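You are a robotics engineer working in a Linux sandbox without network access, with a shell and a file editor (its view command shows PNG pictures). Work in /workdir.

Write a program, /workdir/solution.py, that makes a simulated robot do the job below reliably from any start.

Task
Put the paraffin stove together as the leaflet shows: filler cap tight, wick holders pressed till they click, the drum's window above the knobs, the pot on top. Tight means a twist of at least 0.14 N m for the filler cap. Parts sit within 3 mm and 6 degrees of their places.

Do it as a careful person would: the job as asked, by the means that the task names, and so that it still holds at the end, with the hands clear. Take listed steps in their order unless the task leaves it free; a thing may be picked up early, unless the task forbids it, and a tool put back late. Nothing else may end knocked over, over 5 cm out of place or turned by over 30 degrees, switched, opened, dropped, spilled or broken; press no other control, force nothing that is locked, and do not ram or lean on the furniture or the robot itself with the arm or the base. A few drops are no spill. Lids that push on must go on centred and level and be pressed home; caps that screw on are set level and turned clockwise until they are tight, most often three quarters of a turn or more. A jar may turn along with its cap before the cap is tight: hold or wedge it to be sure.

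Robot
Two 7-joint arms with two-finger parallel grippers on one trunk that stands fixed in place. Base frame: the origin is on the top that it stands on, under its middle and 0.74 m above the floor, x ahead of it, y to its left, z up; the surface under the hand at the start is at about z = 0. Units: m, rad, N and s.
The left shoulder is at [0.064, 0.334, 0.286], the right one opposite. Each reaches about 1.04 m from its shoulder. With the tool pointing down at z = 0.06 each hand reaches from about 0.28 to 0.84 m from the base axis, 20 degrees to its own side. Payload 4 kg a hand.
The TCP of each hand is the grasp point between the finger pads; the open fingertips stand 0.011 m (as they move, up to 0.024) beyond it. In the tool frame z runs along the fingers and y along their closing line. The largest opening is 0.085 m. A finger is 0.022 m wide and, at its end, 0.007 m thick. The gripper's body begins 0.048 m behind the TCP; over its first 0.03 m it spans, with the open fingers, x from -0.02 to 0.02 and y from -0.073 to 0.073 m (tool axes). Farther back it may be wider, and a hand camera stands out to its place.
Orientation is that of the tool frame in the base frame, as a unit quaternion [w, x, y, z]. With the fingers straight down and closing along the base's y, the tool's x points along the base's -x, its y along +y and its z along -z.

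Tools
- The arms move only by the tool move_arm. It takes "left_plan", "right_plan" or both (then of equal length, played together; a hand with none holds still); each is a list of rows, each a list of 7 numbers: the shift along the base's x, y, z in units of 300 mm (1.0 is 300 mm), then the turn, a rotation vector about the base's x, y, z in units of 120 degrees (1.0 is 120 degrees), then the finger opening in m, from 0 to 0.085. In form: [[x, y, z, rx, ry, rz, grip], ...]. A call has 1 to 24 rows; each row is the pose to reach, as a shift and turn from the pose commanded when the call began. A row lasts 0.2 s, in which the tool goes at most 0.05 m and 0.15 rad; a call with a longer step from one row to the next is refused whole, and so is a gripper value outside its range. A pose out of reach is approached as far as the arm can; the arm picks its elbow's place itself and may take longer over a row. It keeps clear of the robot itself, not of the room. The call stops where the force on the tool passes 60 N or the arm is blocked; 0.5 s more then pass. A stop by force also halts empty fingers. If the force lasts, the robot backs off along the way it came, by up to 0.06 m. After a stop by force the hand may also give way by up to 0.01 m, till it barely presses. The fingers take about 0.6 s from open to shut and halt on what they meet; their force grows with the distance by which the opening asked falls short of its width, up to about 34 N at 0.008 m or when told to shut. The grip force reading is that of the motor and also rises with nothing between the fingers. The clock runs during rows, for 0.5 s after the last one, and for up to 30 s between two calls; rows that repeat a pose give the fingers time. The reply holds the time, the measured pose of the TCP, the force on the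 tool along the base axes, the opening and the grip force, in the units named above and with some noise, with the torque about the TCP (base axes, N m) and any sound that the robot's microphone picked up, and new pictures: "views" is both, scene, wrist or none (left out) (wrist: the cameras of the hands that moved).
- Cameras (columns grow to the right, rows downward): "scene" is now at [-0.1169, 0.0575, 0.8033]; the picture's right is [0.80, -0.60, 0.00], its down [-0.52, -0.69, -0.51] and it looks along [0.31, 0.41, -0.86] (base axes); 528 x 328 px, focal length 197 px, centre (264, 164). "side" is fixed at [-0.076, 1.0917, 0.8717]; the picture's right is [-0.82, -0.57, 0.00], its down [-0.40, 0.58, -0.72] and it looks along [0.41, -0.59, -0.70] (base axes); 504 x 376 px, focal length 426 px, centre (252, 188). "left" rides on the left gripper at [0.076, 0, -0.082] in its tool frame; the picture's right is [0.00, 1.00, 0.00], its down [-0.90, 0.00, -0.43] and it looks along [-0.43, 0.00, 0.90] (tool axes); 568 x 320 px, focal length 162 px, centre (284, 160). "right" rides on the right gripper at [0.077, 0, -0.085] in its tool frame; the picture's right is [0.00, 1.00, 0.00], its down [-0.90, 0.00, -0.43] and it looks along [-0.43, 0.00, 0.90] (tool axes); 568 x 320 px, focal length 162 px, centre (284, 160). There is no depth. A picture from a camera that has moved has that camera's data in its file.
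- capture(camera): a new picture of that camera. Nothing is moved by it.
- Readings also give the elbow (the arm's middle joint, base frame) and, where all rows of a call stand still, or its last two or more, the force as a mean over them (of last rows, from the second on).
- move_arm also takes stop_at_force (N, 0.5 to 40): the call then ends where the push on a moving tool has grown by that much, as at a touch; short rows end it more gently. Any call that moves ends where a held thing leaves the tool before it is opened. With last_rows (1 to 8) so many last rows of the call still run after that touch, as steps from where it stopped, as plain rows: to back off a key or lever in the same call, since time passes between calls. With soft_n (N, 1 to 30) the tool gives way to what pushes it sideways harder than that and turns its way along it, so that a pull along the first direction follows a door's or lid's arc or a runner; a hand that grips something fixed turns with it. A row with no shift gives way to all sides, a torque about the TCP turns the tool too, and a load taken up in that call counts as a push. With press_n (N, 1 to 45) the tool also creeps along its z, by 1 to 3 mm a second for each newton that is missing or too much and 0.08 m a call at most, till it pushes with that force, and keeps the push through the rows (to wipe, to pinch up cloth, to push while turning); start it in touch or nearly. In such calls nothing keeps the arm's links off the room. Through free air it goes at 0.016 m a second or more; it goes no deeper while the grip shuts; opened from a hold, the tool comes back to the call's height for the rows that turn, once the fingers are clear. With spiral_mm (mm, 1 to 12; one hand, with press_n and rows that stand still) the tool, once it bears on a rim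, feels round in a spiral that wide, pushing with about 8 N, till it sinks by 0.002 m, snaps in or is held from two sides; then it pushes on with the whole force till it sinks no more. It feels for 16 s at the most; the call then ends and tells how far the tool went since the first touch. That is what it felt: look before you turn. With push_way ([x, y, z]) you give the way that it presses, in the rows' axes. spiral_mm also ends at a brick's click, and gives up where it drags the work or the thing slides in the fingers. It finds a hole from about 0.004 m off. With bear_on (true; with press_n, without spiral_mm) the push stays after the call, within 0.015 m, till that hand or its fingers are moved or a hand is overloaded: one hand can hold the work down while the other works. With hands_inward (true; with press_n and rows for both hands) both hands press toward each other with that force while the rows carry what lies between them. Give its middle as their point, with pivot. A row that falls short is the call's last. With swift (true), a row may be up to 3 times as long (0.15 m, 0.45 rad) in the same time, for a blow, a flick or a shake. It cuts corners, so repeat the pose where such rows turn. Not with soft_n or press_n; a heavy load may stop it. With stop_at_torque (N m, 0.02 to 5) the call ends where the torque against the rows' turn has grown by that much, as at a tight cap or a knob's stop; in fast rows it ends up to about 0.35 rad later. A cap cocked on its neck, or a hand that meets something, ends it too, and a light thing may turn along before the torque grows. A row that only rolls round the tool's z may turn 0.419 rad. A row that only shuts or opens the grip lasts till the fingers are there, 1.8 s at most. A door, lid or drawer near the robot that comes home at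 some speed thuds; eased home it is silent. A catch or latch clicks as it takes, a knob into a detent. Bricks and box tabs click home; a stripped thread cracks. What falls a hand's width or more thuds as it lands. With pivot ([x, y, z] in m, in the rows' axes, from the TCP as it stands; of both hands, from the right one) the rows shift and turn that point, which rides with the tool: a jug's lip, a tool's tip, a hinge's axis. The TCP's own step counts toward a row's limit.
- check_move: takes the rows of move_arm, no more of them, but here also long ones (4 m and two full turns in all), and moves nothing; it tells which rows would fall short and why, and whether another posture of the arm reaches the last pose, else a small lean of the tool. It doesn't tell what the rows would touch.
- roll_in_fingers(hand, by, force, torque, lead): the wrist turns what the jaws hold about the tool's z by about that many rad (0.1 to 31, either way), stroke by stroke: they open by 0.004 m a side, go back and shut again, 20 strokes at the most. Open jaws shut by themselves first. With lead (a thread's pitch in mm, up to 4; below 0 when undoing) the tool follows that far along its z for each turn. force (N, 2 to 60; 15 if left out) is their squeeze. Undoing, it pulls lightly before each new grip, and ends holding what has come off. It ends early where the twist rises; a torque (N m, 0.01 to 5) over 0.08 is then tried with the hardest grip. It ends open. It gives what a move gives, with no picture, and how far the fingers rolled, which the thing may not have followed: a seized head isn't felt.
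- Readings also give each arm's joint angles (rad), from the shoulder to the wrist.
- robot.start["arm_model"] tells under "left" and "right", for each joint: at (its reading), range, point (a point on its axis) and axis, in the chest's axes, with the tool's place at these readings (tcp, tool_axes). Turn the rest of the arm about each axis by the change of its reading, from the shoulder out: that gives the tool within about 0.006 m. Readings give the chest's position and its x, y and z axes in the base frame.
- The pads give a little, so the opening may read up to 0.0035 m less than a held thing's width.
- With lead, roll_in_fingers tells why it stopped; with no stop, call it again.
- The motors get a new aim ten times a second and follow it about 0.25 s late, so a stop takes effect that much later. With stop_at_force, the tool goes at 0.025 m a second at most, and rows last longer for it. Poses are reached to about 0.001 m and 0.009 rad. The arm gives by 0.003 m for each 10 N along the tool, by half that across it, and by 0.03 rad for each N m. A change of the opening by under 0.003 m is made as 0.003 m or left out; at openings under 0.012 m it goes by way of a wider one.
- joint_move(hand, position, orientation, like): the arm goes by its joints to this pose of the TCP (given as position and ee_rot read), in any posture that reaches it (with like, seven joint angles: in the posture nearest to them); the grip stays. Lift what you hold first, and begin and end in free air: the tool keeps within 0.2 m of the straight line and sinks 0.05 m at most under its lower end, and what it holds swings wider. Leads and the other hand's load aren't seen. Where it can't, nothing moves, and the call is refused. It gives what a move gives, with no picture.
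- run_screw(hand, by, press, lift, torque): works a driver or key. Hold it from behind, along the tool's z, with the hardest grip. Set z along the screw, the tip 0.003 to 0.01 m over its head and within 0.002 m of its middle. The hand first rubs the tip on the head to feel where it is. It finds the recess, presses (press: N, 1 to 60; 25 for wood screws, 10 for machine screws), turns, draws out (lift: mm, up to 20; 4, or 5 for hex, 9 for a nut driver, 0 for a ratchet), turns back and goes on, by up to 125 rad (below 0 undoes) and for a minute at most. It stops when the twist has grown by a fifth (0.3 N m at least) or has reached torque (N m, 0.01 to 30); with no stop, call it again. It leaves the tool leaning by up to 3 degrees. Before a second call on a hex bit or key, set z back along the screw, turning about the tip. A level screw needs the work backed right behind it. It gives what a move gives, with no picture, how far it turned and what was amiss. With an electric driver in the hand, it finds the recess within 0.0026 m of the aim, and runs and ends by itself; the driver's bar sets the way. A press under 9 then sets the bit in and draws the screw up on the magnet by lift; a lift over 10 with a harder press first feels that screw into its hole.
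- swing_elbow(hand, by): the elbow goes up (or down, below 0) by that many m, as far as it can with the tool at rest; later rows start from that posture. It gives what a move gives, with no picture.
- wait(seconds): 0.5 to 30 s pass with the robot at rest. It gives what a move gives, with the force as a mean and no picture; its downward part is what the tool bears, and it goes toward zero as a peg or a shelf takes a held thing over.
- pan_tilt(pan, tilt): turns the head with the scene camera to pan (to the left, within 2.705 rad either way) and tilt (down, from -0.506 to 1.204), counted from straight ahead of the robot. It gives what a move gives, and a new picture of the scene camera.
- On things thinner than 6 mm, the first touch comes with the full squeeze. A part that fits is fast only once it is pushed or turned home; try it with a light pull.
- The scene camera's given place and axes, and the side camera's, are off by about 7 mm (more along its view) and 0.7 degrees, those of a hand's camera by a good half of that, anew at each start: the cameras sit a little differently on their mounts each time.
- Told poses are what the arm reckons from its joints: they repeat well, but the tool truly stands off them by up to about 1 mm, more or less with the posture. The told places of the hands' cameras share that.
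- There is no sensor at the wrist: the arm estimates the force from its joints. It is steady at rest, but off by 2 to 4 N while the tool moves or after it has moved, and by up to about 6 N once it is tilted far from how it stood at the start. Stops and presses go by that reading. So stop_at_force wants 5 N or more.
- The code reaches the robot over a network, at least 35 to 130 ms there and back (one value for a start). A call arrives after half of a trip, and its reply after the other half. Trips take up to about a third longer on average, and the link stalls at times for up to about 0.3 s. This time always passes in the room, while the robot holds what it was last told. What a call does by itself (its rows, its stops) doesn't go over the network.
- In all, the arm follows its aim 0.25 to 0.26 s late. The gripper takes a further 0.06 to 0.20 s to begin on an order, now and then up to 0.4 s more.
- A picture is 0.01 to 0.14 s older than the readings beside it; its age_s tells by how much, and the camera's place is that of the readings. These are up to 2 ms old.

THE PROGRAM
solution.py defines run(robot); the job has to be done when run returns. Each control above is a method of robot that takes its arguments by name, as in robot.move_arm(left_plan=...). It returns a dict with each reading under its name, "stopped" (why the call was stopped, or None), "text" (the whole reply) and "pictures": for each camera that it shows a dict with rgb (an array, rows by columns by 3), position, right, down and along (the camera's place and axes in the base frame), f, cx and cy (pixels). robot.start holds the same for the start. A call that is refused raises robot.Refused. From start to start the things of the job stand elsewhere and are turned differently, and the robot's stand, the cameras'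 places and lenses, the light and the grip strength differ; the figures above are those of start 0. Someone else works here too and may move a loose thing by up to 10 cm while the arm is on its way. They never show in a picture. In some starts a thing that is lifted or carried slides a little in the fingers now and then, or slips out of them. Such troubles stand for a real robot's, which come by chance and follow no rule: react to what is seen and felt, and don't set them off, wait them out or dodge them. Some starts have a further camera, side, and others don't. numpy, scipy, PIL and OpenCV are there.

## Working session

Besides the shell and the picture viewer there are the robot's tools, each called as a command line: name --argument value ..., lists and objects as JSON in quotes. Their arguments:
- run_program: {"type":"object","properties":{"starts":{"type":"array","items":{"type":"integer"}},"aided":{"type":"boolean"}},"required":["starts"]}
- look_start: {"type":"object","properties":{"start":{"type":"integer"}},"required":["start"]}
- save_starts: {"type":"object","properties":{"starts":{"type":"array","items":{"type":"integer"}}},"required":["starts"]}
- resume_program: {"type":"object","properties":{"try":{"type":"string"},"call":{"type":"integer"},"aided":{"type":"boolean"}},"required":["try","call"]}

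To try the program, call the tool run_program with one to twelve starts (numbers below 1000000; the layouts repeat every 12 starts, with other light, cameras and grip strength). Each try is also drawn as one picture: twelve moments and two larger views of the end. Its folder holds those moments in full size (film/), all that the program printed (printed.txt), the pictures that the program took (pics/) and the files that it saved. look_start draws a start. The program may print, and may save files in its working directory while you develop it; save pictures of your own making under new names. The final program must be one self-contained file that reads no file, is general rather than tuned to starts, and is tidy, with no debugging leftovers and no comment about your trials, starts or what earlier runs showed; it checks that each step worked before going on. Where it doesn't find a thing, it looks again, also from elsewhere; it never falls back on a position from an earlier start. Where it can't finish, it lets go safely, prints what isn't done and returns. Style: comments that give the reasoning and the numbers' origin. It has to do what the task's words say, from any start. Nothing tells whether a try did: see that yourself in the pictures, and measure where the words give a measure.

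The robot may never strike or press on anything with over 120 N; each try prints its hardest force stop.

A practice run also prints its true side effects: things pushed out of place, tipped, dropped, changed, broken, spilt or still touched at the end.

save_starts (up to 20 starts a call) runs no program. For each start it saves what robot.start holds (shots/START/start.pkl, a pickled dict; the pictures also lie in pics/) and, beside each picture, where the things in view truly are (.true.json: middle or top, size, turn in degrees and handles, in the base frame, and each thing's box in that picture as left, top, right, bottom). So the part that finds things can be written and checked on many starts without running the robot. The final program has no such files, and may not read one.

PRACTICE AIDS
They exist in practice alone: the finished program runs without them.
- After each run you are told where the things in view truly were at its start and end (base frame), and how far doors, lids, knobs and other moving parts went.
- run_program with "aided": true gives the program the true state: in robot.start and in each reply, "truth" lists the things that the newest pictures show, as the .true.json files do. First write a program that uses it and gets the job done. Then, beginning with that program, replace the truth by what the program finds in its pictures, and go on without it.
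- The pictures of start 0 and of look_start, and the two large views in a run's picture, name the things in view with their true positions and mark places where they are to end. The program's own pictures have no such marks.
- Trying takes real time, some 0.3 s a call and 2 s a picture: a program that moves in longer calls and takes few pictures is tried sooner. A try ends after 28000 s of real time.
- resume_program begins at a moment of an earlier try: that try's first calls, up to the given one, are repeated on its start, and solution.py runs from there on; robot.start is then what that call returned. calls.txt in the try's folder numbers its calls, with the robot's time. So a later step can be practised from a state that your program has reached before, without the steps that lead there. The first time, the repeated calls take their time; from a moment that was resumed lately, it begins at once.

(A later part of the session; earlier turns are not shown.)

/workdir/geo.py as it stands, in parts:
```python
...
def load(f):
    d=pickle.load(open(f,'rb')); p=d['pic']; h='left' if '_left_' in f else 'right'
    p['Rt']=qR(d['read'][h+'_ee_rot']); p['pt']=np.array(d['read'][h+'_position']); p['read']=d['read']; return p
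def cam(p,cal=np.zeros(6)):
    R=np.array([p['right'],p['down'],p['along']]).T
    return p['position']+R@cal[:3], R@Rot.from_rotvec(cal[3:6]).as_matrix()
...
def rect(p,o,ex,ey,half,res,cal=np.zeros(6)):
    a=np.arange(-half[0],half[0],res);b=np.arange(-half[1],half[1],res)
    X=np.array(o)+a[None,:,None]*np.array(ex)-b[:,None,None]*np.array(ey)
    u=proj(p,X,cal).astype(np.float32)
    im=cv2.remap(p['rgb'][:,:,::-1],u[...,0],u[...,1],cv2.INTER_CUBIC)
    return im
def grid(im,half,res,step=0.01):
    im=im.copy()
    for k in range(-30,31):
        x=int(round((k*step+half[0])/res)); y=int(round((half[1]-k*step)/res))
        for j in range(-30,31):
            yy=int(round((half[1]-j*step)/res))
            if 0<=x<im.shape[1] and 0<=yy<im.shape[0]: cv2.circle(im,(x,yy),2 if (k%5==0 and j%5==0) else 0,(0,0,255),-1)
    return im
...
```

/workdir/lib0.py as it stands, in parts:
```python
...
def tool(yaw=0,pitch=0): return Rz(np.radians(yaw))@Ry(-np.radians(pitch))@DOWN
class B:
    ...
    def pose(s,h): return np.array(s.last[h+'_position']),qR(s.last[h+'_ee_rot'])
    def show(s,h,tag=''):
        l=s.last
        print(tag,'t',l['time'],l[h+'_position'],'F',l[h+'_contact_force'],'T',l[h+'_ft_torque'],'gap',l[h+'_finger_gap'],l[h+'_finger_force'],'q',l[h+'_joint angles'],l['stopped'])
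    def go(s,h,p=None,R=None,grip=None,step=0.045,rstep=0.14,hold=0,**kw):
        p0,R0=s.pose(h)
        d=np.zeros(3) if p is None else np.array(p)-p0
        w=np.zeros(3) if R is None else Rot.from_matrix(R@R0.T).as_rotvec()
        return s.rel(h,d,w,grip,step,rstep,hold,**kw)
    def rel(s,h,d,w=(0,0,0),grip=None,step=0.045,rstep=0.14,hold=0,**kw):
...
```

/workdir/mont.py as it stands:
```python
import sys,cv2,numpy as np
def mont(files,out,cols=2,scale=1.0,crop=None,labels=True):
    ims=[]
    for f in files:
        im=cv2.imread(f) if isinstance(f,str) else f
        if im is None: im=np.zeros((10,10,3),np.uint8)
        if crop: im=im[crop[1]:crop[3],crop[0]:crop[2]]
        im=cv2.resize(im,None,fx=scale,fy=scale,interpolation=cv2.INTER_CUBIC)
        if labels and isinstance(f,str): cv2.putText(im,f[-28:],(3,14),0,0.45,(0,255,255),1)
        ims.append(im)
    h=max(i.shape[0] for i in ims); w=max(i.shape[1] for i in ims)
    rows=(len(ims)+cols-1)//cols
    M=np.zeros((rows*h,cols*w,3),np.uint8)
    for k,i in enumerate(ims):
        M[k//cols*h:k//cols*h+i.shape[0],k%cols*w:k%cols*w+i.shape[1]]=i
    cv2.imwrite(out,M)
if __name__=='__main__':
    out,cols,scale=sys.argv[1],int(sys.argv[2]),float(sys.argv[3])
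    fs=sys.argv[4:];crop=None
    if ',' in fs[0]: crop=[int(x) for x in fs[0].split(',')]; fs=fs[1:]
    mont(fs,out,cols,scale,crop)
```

resume_program --try "007_start0" --call 188 --aided true

```text
start 0: the program ran to its end; ended at 341 s after 88 calls; force stops 0; side effects: none; picture: runs/008_start0/film.png
truly, at the start (base frame, m): stove tank middle [0.342, 0.464, 0.039], turned -102.0 degrees; flame cap middle [0.311, 0.225, 0.034], turned -93.0 degrees; flame cap middle [0.307, 0.156, 0.034], turned -93.0 degrees; flame cap middle [0.303, 0.086, 0.034], turned -93.0 degrees; stove drum middle [0.426, 0.844, 0.061], turned -38.0 degrees; pot grate middle [0.291, 0.737, 0.017], turned -88.0 degrees; stone dizi pot middle [0.405, 0.108, 0.06], turned -93.0 degrees; wick holder middle [0.236, 0.229, 0.024], turned -93.0 degrees; wick holder middle [0.232, 0.16, 0.024], turned -93.0 degrees; wick holder middle [0.229, 0.09, 0.024], turned -93.0 degrees; filler cap middle [0.26, 0.031, 0.017], turned -93.0 degrees; right stove tray middle [0.361, 0.129, 0.007], turned -93.0 degrees; yellow t-shirt middle [0.201, -0.159, 0.033], its own corners (two of the hem, then the upper outer ends) [[0.137, -0.154, 0.001], [0.175, -0.164, 0.001], [0.226, -0.252, 0.001], [0.151, -0.08, 0.001]], the middle of its top edge [0.298, -0.175, 0.002], 22% lying open; stove leaflet middle [0.662, 0.355, 0.133], turned -89.0 degrees
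truly, at the end (base frame, m): stove tank middle [0.405, 0.416, 0.039], turned -99.0 degrees; flame cap middle [0.394, 0.419, 0.083], turned -136.0 degrees; flame cap middle [0.403, 0.483, 0.083], turned -76.0 degrees; flame cap middle [0.454, 0.442, 0.083], turned -16.0 degrees; stove drum middle [0.418, 0.449, 0.105], turned -99.0 degrees; pot grate middle [0.418, 0.449, 0.162], turned -99.0 degrees; stone dizi pot middle [0.416, 0.45, 0.227], turned -93.0 degrees; filler cap middle [0.398, 0.323, 0.073], turned 159.0 degrees; yellow t-shirt middle [0.201, -0.159, 0.033], its own corners (two of the hem, then the upper outer ends) [[0.137, -0.154, 0.001], [0.175, -0.164, 0.001], [0.226, -0.252, 0.001], [0.151, -0.08, 0.001]], the middle of its top edge [0.298, -0.175, 0.002], 22% lying open; stove leaflet middle [0.662, 0.355, 0.133], turned -89.0 degrees
 [-0.405, 0.326, -0.103, 1.927, 0.044, 0.892, -2.185] stopped in row 6 (left hand): the force on the tool changed by as much as was asked; the commanded pose now lies on the row's line, as far along as the tool got
     ["stopped in row 6 (left hand): the force on the tool changed by as much as was asked; the commanded pose now lies on the row's line, as far along as the tool got"]
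grate open t 313.9 [0.4167, 0.4488, 0.1778] F [3.1, 0.6, 1.3] T [-0.01, 0.38, 0.08] gap 0.0648 0.1 q [-0.405, 0.323, -0.103, 1.93, 0.044, 0.892, -2.183] None
     []
   TRUE pot grate [0.418, 0.449, 0.162] -99.0 0 [0.151, 0.173]
   TRUE stove drum [0.418, 0.449, 0.105] -99.0 0 [0.05, 0.16]
pot over t 323.5 [0.4046, 0.1069, 0.2596] F [1.7, -0.3, 1.8] T [0.08, 0.26, -0.01] gap 0.0852 0.0 q [0.138, 0.349, -0.593, 1.658, 0.208, 1.199, -2.866] None
pot at t 327.8 [0.4052, 0.1079, 0.1001] F [-0.8, -1.6, 0.9] T [0.33, -0.23, -0.04] gap 0.0852 0.1 q [0.443, 0.529, -0.175, 1.925, 0.138, 0.695, -2.798] None
pot shut t 329.5 [0.4053, 0.108, 0.1002] F [-0.9, -1.8, 1.5] T [0.35, -0.23, -0.05] gap 0.0528 33.0 q [0.445, 0.529, -0.175, 1.927, 0.14, 0.695, -2.8] None
pot lifted t 331.5 [0.4045, 0.1087, 0.3001] F [0.9, -0.8, -3.9] T [0.26, 0.05, -0.01] gap 0.0528 33.7 q [0.433, 0.26, -0.178, 1.583, 0.049, 1.299, -2.714] None
   TRUE stone dizi pot [0.404, 0.109, 0.26] -93.0 0 [0.206, 0.314]
pot over t 333.9 [0.4166, 0.4482, 0.3131] F [2.3, -1.4, -2.9] T [0.39, 0.24, -0.07] gap 0.0528 33.6 q [-0.178, 0.169, 0.173, 1.653, -0.03, 1.325, -1.747] None
pot above [0.41683751 0.44854894 0.268     ] t 336.9 [0.4174, 0.4483, 0.2769] F [0.8, -1.7, -3.2] T [0.26, 0.04, 0.01] gap 0.0528 33.4 q [-0.23, 0.197, 0.108, 1.738, -0.017, 1.21, -1.751] None
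pot down t 338.7 [0.417, 0.4485, 0.2673] F [-0.2, -0.3, -1.8] T [0.01, -0.02, -0.03] gap 0.0528 33.7 q [-0.23, 0.206, 0.11, 1.761, -0.019, 1.18, -1.747] stopped in row 5 (left hand): the force on the tool changed by as much as was asked; the commanded pose now lies on the row's line, as far along as the tool got
     ["stopped in row 5 (left hand): the force on the tool changed by as much as was asked; the commanded pose now lies on the row's line, as far along as the tool got"]
pot open t 339.9 [0.4172, 0.4485, 0.2674] F [0.6, 0.0, 0.6] T [0.03, -0.06, 0.0] gap 0.0852 0.1 q [-0.23, 0.206, 0.11, 1.759, -0.019, 1.18, -1.747] None
     []
   TRUE stone dizi pot [0.416, 0.45, 0.227] -93.0 0 [0.173, 0.281]
   TRUE pot grate [0.418, 0.449, 0.162] -99.0 0 [0.151, 0.173]
```

```bash
cd /workdir; sed -n 1,24p runs/008_start0/printed.txt | sed 's/q \[[^]]*\]//; s/the commanded pose now lies.*//' | cut -c1-220; python3 mont.py v/a.png 5 1.0 100,20,470,300 runs/008_start0/p0*.png
```

```text
drum over t 273.7 [0.4262, 0.7761, 0.2491] F [1.4, -1.6, 0.6] T [0.25, 0.11, -0.04] gap 0.0304 0.1  None
drum at t 278.0 [0.4254, 0.7765, 0.1106] F [0.2, -0.1, 3.5] T [0.09, -0.12, 0.0] gap 0.0304 0.0  None
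drum shut t 279.2 [0.4259, 0.7763, 0.1108] F [0.6, 0.3, 3.1] T [0.09, -0.09, -0.07] gap 0.004 31.1  None
drum lifted t 281.0 [0.4258, 0.7761, 0.2506] F [1.9, -0.4, -0.1] T [-0.01, 0.15, -0.11] gap 0.004 30.5  None
   TRUE stove drum [0.425, 0.844, 0.2] -37.0 1 [0.144, 0.256]
[0.41683751 0.44854894 0.        ]
drum over t 284.8 [0.3577, 0.4156, 0.2898] F [1.5, 0.3, -2.3] T [0.06, 0.23, 0.05] gap 0.004 30.5  None
drum above [0.35736337 0.41558188 0.155     ] t 287.9 [0.3572, 0.4155, 0.2241] F [0.9, -0.5, -0.6] T [0.1, 0.25, -0.06] gap 0.004 30.7  None
drum down t 291.8 [0.3572, 0.4156, 0.1548] F [1.8, -1.5, -0.4] T [0.27, 0.19, 0.02] gap 0.004 30.5  stopped in row 13 (left hand): the force on the tool changed by as much as was asked; 
     ["stopped in row 13 (left hand): the force on the tool changed by as much as was asked; 
drum open t 292.8 [0.3572, 0.4156, 0.1548] F [1.6, -1.7, 1.4] T [0.32, 0.11, 0.03] gap 0.02 0.1  None
     []
   TRUE stove drum [0.417, 0.448, 0.105] -99.0 0 [0.05, 0.16]
grate over t 297.4 [0.2904, 0.7373, 0.2497] F [1.3, -1.9, 0.6] T [0.38, 0.08, -0.05] gap 0.0704 0.1  None
grate at t 301.1 [0.2906, 0.7371, 0.0326] F [0.7, 0.5, 0.8] T [0.06, 0.19, 0.02] gap 0.0704 0.0  None
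grate shut t 303.5 [0.2902, 0.7376, 0.0329] F [1.7, -0.1, 3.7] T [-0.12, 0.49, -0.09] gap 0.0532 32.9  None
grate lifted t 306.3 [0.2904, 0.7372, 0.2322] F [0.5, -2.1, -3.5] T [0.41, 0.03, 0.01] gap 0.0532 32.2  None
   TRUE pot grate [0.29, 0.737, 0.216] -88.0 0 [0.205, 0.227]
grate over t 308.9 [0.4172, 0.4485, 0.2323] F [0.1, 0.6, -2.4] T [-0.14, -0.11, 0.08] gap 0.0532 32.7  None
grate above [0.41683751 0.44854894 0.1785    ] t 310.8 [0.4164, 0.4489, 0.1945] F [0.7, -1.7, -1.6] T [0.42, 0.01, -0.03] gap 0.0532 32.9  None
grate down t 312.9 [0.4183, 0.4491, 0.1779] F [1.0, 1.2, -1.9] T [-0.1, 0.06, 0.06] gap 0.0532 32.8  stopped in row 6 (left hand): the force on the tool changed by as much as was asked; 
     ["stopped in row 6 (left hand): the force on the tool changed by as much as was asked; 
grate open t 313.9 [0.4167, 0.4488, 0.1778] F [3.1, 0.6, 1.3] T [-0.01, 0.38, 0.08] gap 0.0648 0.1  None
     []
```

View /workdir/v/a.png

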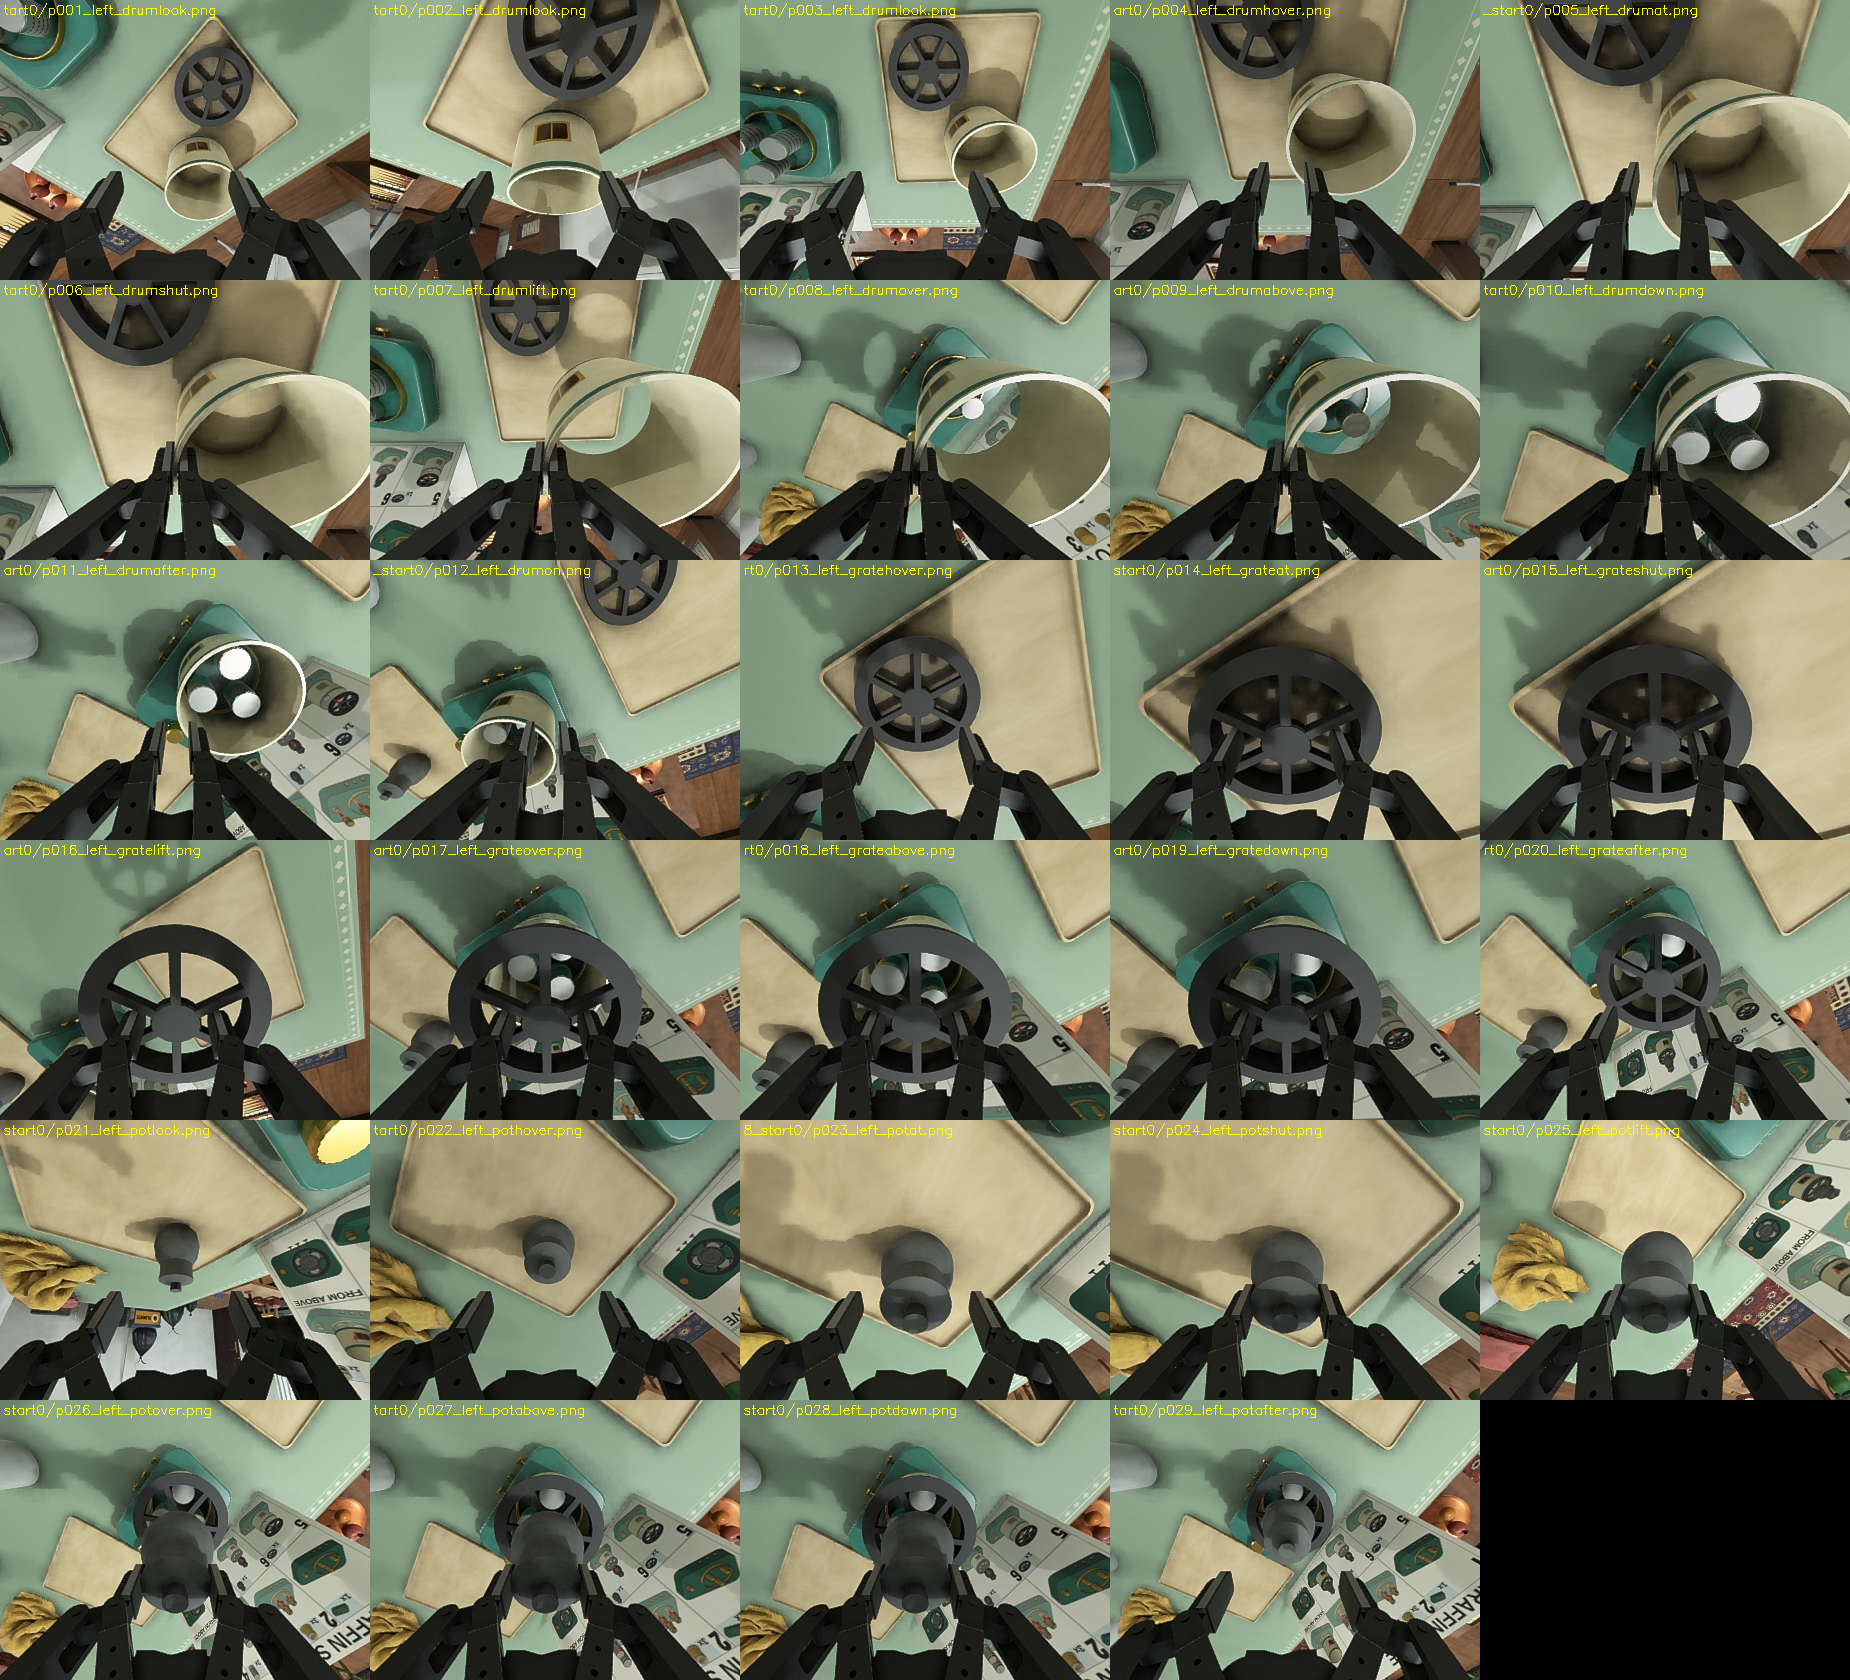

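View /workdir/runs/008_start0/film.png

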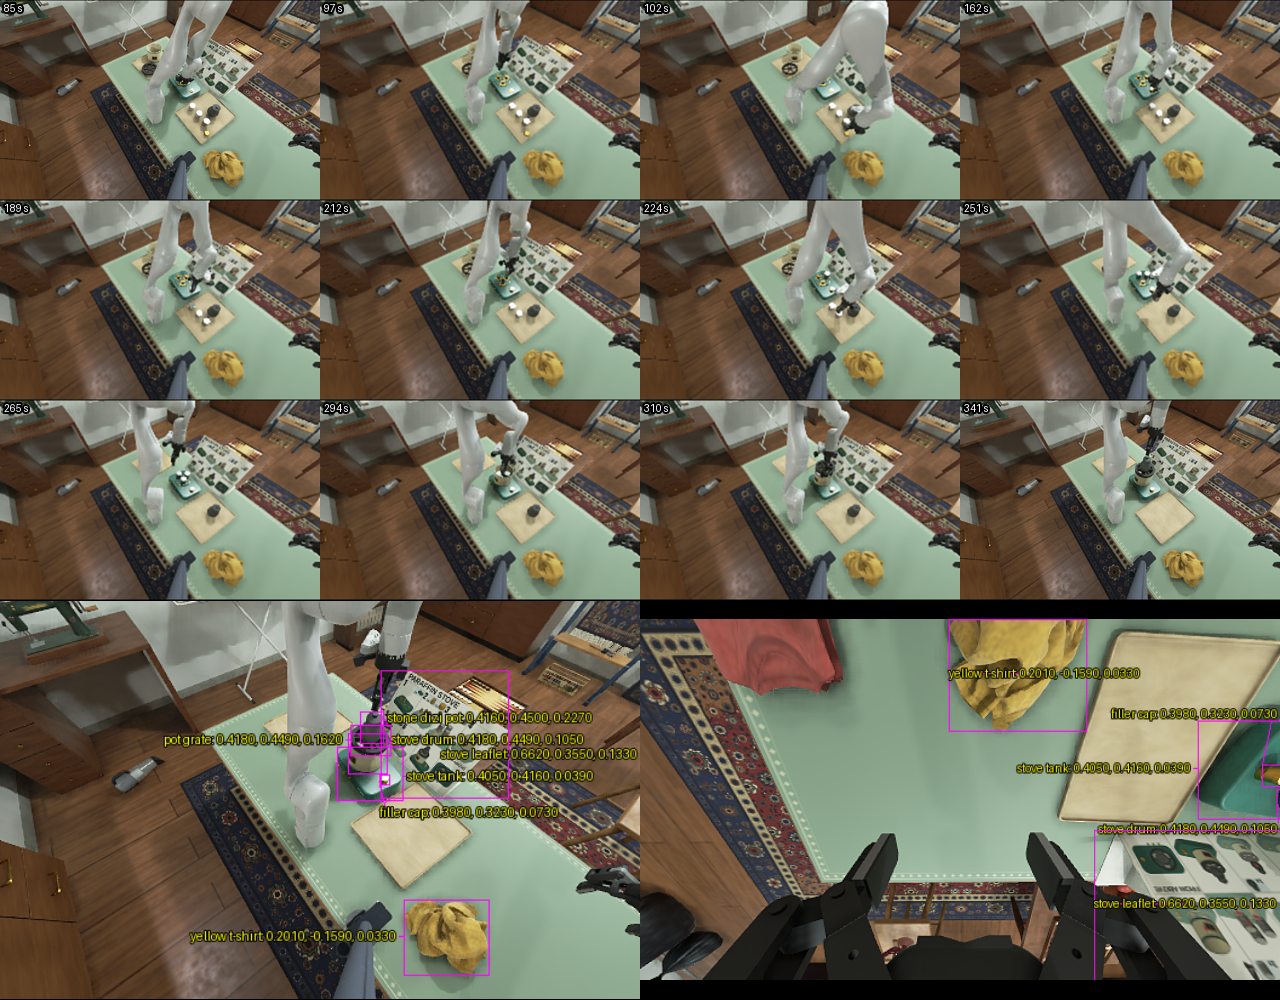

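```bash
cd /workdir
python3 - <<'E'
from geo import *
from mont import mont
cal=np.array([0.0045,-0.004,-0.0117,-0.003,0.012,-0.002])
def g(run,n): return load(glob.glob(f'runs/{run}_start0/p{n:03d}*.pkl')[0])
ims=[]
for p,o,h in ((g('006',2),(0.232,0.16,0.025),0.035),(g('006',3),(0.229,0.09,0.025),0.035),(g('005',2),(0.236,0.229,0.025),0.035),(g('007',3),(0.26,0.031,0.015),0.035),(g('007',11),(0.303,0.086,0.04),0.05),(g('008',21),(0.405,0.108,0.06),0.07),(g('008',23),(0.405,0.108,0.07),0.07),(g('008',2),(0.426,0.844,0.06),0.1)):
    c,_=cam(p,cal); v=np.array(o)-c; v/=np.linalg.norm(v); ex=np.cross(v,[0,0,1]); ex/=np.linalg.norm(ex); ey=np.cross(ex,v)
    print(np.degrees(np.arcsin(-v[2])),np.linalg.norm(np.array(o)-c))
    im=rect(p,o,ex,ey,(h,h),h/220,cal); im=np.clip(255*(im/255.)**0.7,0,255).astype(np.uint8)
    ims.append(grid(im,(h,h),h/220))
mont(ims,'v/a.png',4,1)
E
```

```text
68.03587972614942 0.1137536478451443
50.65512787784018 0.13628195156408385
39.70731708278546 0.33452854985223923
52.43436325771373 0.1393347410467734
50.2481345486988 0.1346929107002473
27.36825236834399 0.26793729993135956
54.76588478602129 0.14889985529214828
36.14492787646439 0.2681175699296997
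```

View /workdir/v/a.png

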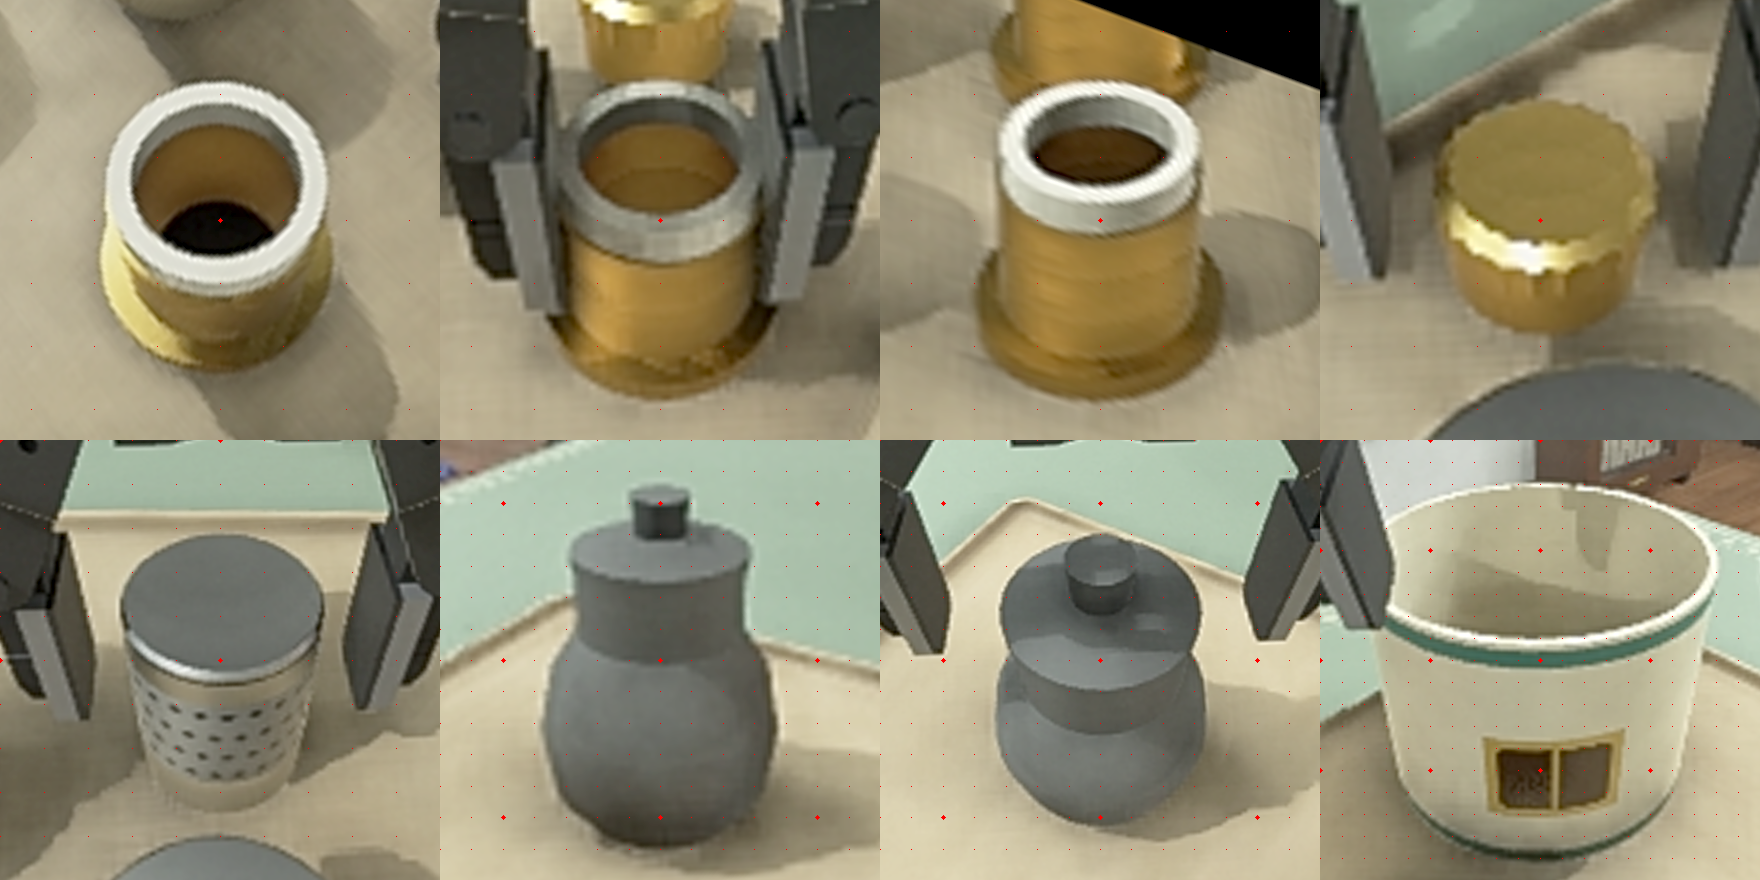

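```bash
cd /workdir; grep -n roll runs/007_start0/calls.txt; cat lib0.py > solution.py; cat >> solution.py <<'E'
def run(robot):
    b=B(robot);h='left'; b.grip[h]=0.048; b.last=robot.wait(seconds=0.5); b.show(h)
    def st(tag):
        r=b.r.capture(camera='side')['truth']
        print(tag,'yaw %.1f'%np.degrees(np.arctan2(b.pose(h)[1][1,1],b.pose(h)[1][0,1])),'T',b.last['left_ft_torque'],'F',b.last['left_contact_force'],str(b.last['stopped'])[:60],b.last.get('heard'),[(t['yaw'],t['foot_top_z'][0],t['centre'][:2]) for t in r if t['name'] in('filler cap','stove tank')])
    p=np.array([0.398,0.323,0.0905])
    b.go(h,p,tool(-20),hold=1); st('open')
    b.rel(h,[0,0,0],grip=0); st('shut')
    for i in range(9):
        b.rel(h,[0,0,0],[0,0,-0.17],rstep=0.035,hold=2); st('turn')
        if abs(b.last['left_ft_torque'][2])>1.5: break
E
```

```text
107:107 161.8 s roll_in_fingers
110:110 188.8 s roll_in_fingers
```

```bash
cd /workdir; ls; ls runs; tail -14 solution.py
```

```text
g_tank.py
geo.py
lib0.py
mont.py
pics
runs
shots
solution.py
start0
v
002_start7
003_start7
004_start7
005_start0
006_start0
007_start0
008_start0

def tr(b,name):
    for t in truth(b,name): print('   TRUE',t['name'],t['centre'],t['yaw'],t['tilt'],t['foot_top_z'])
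def run(robot):
    b=B(robot);h='left'; b.grip[h]=0.048; b.last=robot.wait(seconds=0.5); b.show(h)
    def st(tag):
        r=b.r.capture(camera='side')['truth']
        print(tag,'yaw %.1f'%np.degrees(np.arctan2(b.pose(h)[1][1,1],b.pose(h)[1][0,1])),'T',b.last['left_ft_torque'],'F',b.last['left_contact_force'],str(b.last['stopped'])[:60],b.last.get('heard'),[(t['yaw'],t['foot_top_z'][0],t['centre'][:2]) for t in r if t['name'] in('filler cap','stove tank')])
    p=np.array([0.398,0.323,0.0905])
    b.go(h,p,tool(-20),hold=1); st('open')
    b.rel(h,[0,0,0],grip=0); st('shut')
    for i in range(9):
        b.rel(h,[0,0,0],[0,0,-0.17],rstep=0.035,hold=2); st('turn')
        if abs(b.last['left_ft_torque'][2])>1.5: break
```

resume_program --try "007_start0" --call 110 --aided true

```text
start 0: the program ran to its end; ended at 212 s after 23 calls; force stops 0; side effects: stove filler is still touched; picture: runs/009_start0/film.png
truly, at the start (base frame, m): stove tank middle [0.342, 0.464, 0.039], turned -102.0 degrees; flame cap middle [0.311, 0.225, 0.034], turned -93.0 degrees; flame cap middle [0.307, 0.156, 0.034], turned -93.0 degrees; flame cap middle [0.303, 0.086, 0.034], turned -93.0 degrees; stove drum middle [0.426, 0.844, 0.061], turned -38.0 degrees; pot grate middle [0.291, 0.737, 0.017], turned -88.0 degrees; stone dizi pot middle [0.405, 0.108, 0.06], turned -93.0 degrees; wick holder middle [0.236, 0.229, 0.024], turned -93.0 degrees; wick holder middle [0.232, 0.16, 0.024], turned -93.0 degrees; wick holder middle [0.229, 0.09, 0.024], turned -93.0 degrees; filler cap middle [0.26, 0.031, 0.017], turned -93.0 degrees; right stove tray middle [0.361, 0.129, 0.007], turned -93.0 degrees; yellow t-shirt middle [0.201, -0.159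, 0.033], its own corners (two of the hem, then the upper outer ends) [[0.137, -0.154, 0.001], [0.175, -0.164, 0.001], [0.226, -0.252, 0.001], [0.151, -0.08, 0.001]], the middle of its top edge [0.298, -0.175, 0.002], 22% lying open; stove leaflet middle [0.662, 0.355, 0.133], turned -89.0 degrees
truly, at the end (base frame, m): stove tank middle [0.404, 0.414, 0.039], turned -100.0 degrees; flame cap middle [0.311, 0.225, 0.034], turned -93.0 degrees; flame cap middle [0.307, 0.156, 0.034], turned -93.0 degrees; flame cap middle [0.303, 0.086, 0.034], turned -93.0 degrees; stove drum middle [0.426, 0.844, 0.061], turned -38.0 degrees; pot grate middle [0.291, 0.737, 0.017], turned -88.0 degrees; stone dizi pot middle [0.405, 0.108, 0.06], turned -93.0 degrees; wick holder middle [0.393, 0.417, 0.068], turned 173.0 degrees; wick holder middle [0.404, 0.48, 0.068], turned -112.0 degrees; wick holder middle [0.453, 0.439, 0.068], turned -49.0 degrees; filler cap middle [0.394, 0.321, 0.073], turned 155.0 degrees; right stove tray middle [0.361, 0.129, 0.007], turned -93.0 degrees; stove leaflet middle [0.662, 0.355, 0.133], turned -89.0 degrees; yellow t-shirt middle [0.201, -0.159, 0.033], its own corners (two of the hem, then the upper outer ends) [[0.137, -0.154, 0.001], [0.175, -0.164, 0.001], [0.226, -0.252, 0.001], [0.151, -0.08, 0.001]], the middle of its top edge [0.298, -0.175, 0.002], 22% lying open
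 t 189.9 [0.398, 0.3228, 0.0909] F [0.2, -1.2, 0.1] T [0.23, -0.11, 0.05] gap 0.048 0.1 q [-0.257, 0.468, -0.372, 2.143, 0.311, 0.595, 0.621] None
open yaw 69.7 T [0.28, 0.05, -0.08] F [1.4, -1.0, 1.8] None None [(-99.0, 0.0, [0.405, 0.416]), (159.0, 0.062, [0.398, 0.323])]
shut yaw 69.7 T [0.25, 0.1, -0.07] F [1.5, -0.8, 2.2] None None [(-99.0, 0.0, [0.405, 0.416]), (159.0, 0.062, [0.398, 0.323])]
turn yaw 60.5 T [0.2, 0.16, 0.15] F [2.4, -0.8, 1.3] None None [(-99.0, 0.0, [0.405, 0.416]), (156.0, 0.062, [0.398, 0.323])]
turn yaw 51.2 T [0.06, 0.11, 0.47] F [1.0, -0.9, 1.8] None None [(-99.0, 0.0, [0.405, 0.416]), (156.0, 0.062, [0.398, 0.323])]
turn yaw 41.1 T [0.16, -0.07, 0.15] F [0.1, -0.3, 1.4] None None [(-99.0, 0.0, [0.405, 0.416]), (156.0, 0.062, [0.398, 0.323])]
turn yaw 31.7 T [0.13, 0.08, 0.39] F [0.7, -0.4, 1.5] None None [(-99.0, 0.0, [0.405, 0.416]), (156.0, 0.062, [0.398, 0.323])]
turn yaw 21.3 T [0.27, -0.11, 0.34] F [-2.9, -0.4, 2.2] None None [(-99.0, 0.0, [0.405, 0.416]), (156.0, 0.062, [0.398, 0.323])]
turn yaw 11.8 T [0.13, 0.0, 0.26] F [-2.4, -1.6, 3.4] None None [(-99.0, 0.0, [0.405, 0.416]), (156.0, 0.062, [0.398, 0.323])]
turn yaw 8.3 T [0.19, 0.36, 0.29] F [8.2, 2.9, 1.9] None None [(-99.0, 0.0, [0.405, 0.416]), (156.0, 0.062, [0.398, 0.323])]
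turn yaw 7.1 T [0.17, 0.51, 0.27] F [8.3, 5.7, 0.3] None None [(-100.0, 0.0, [0.404, 0.415]), (156.0, 0.062, [0.396, 0.322])]
turn yaw 6.3 T [0.24, 0.42, 0.21] F [8.7, 5.9, 1.0] None None [(-100.0, 0.0, [0.404, 0.414]), (155.0, 0.062, [0.394, 0.321])]
```

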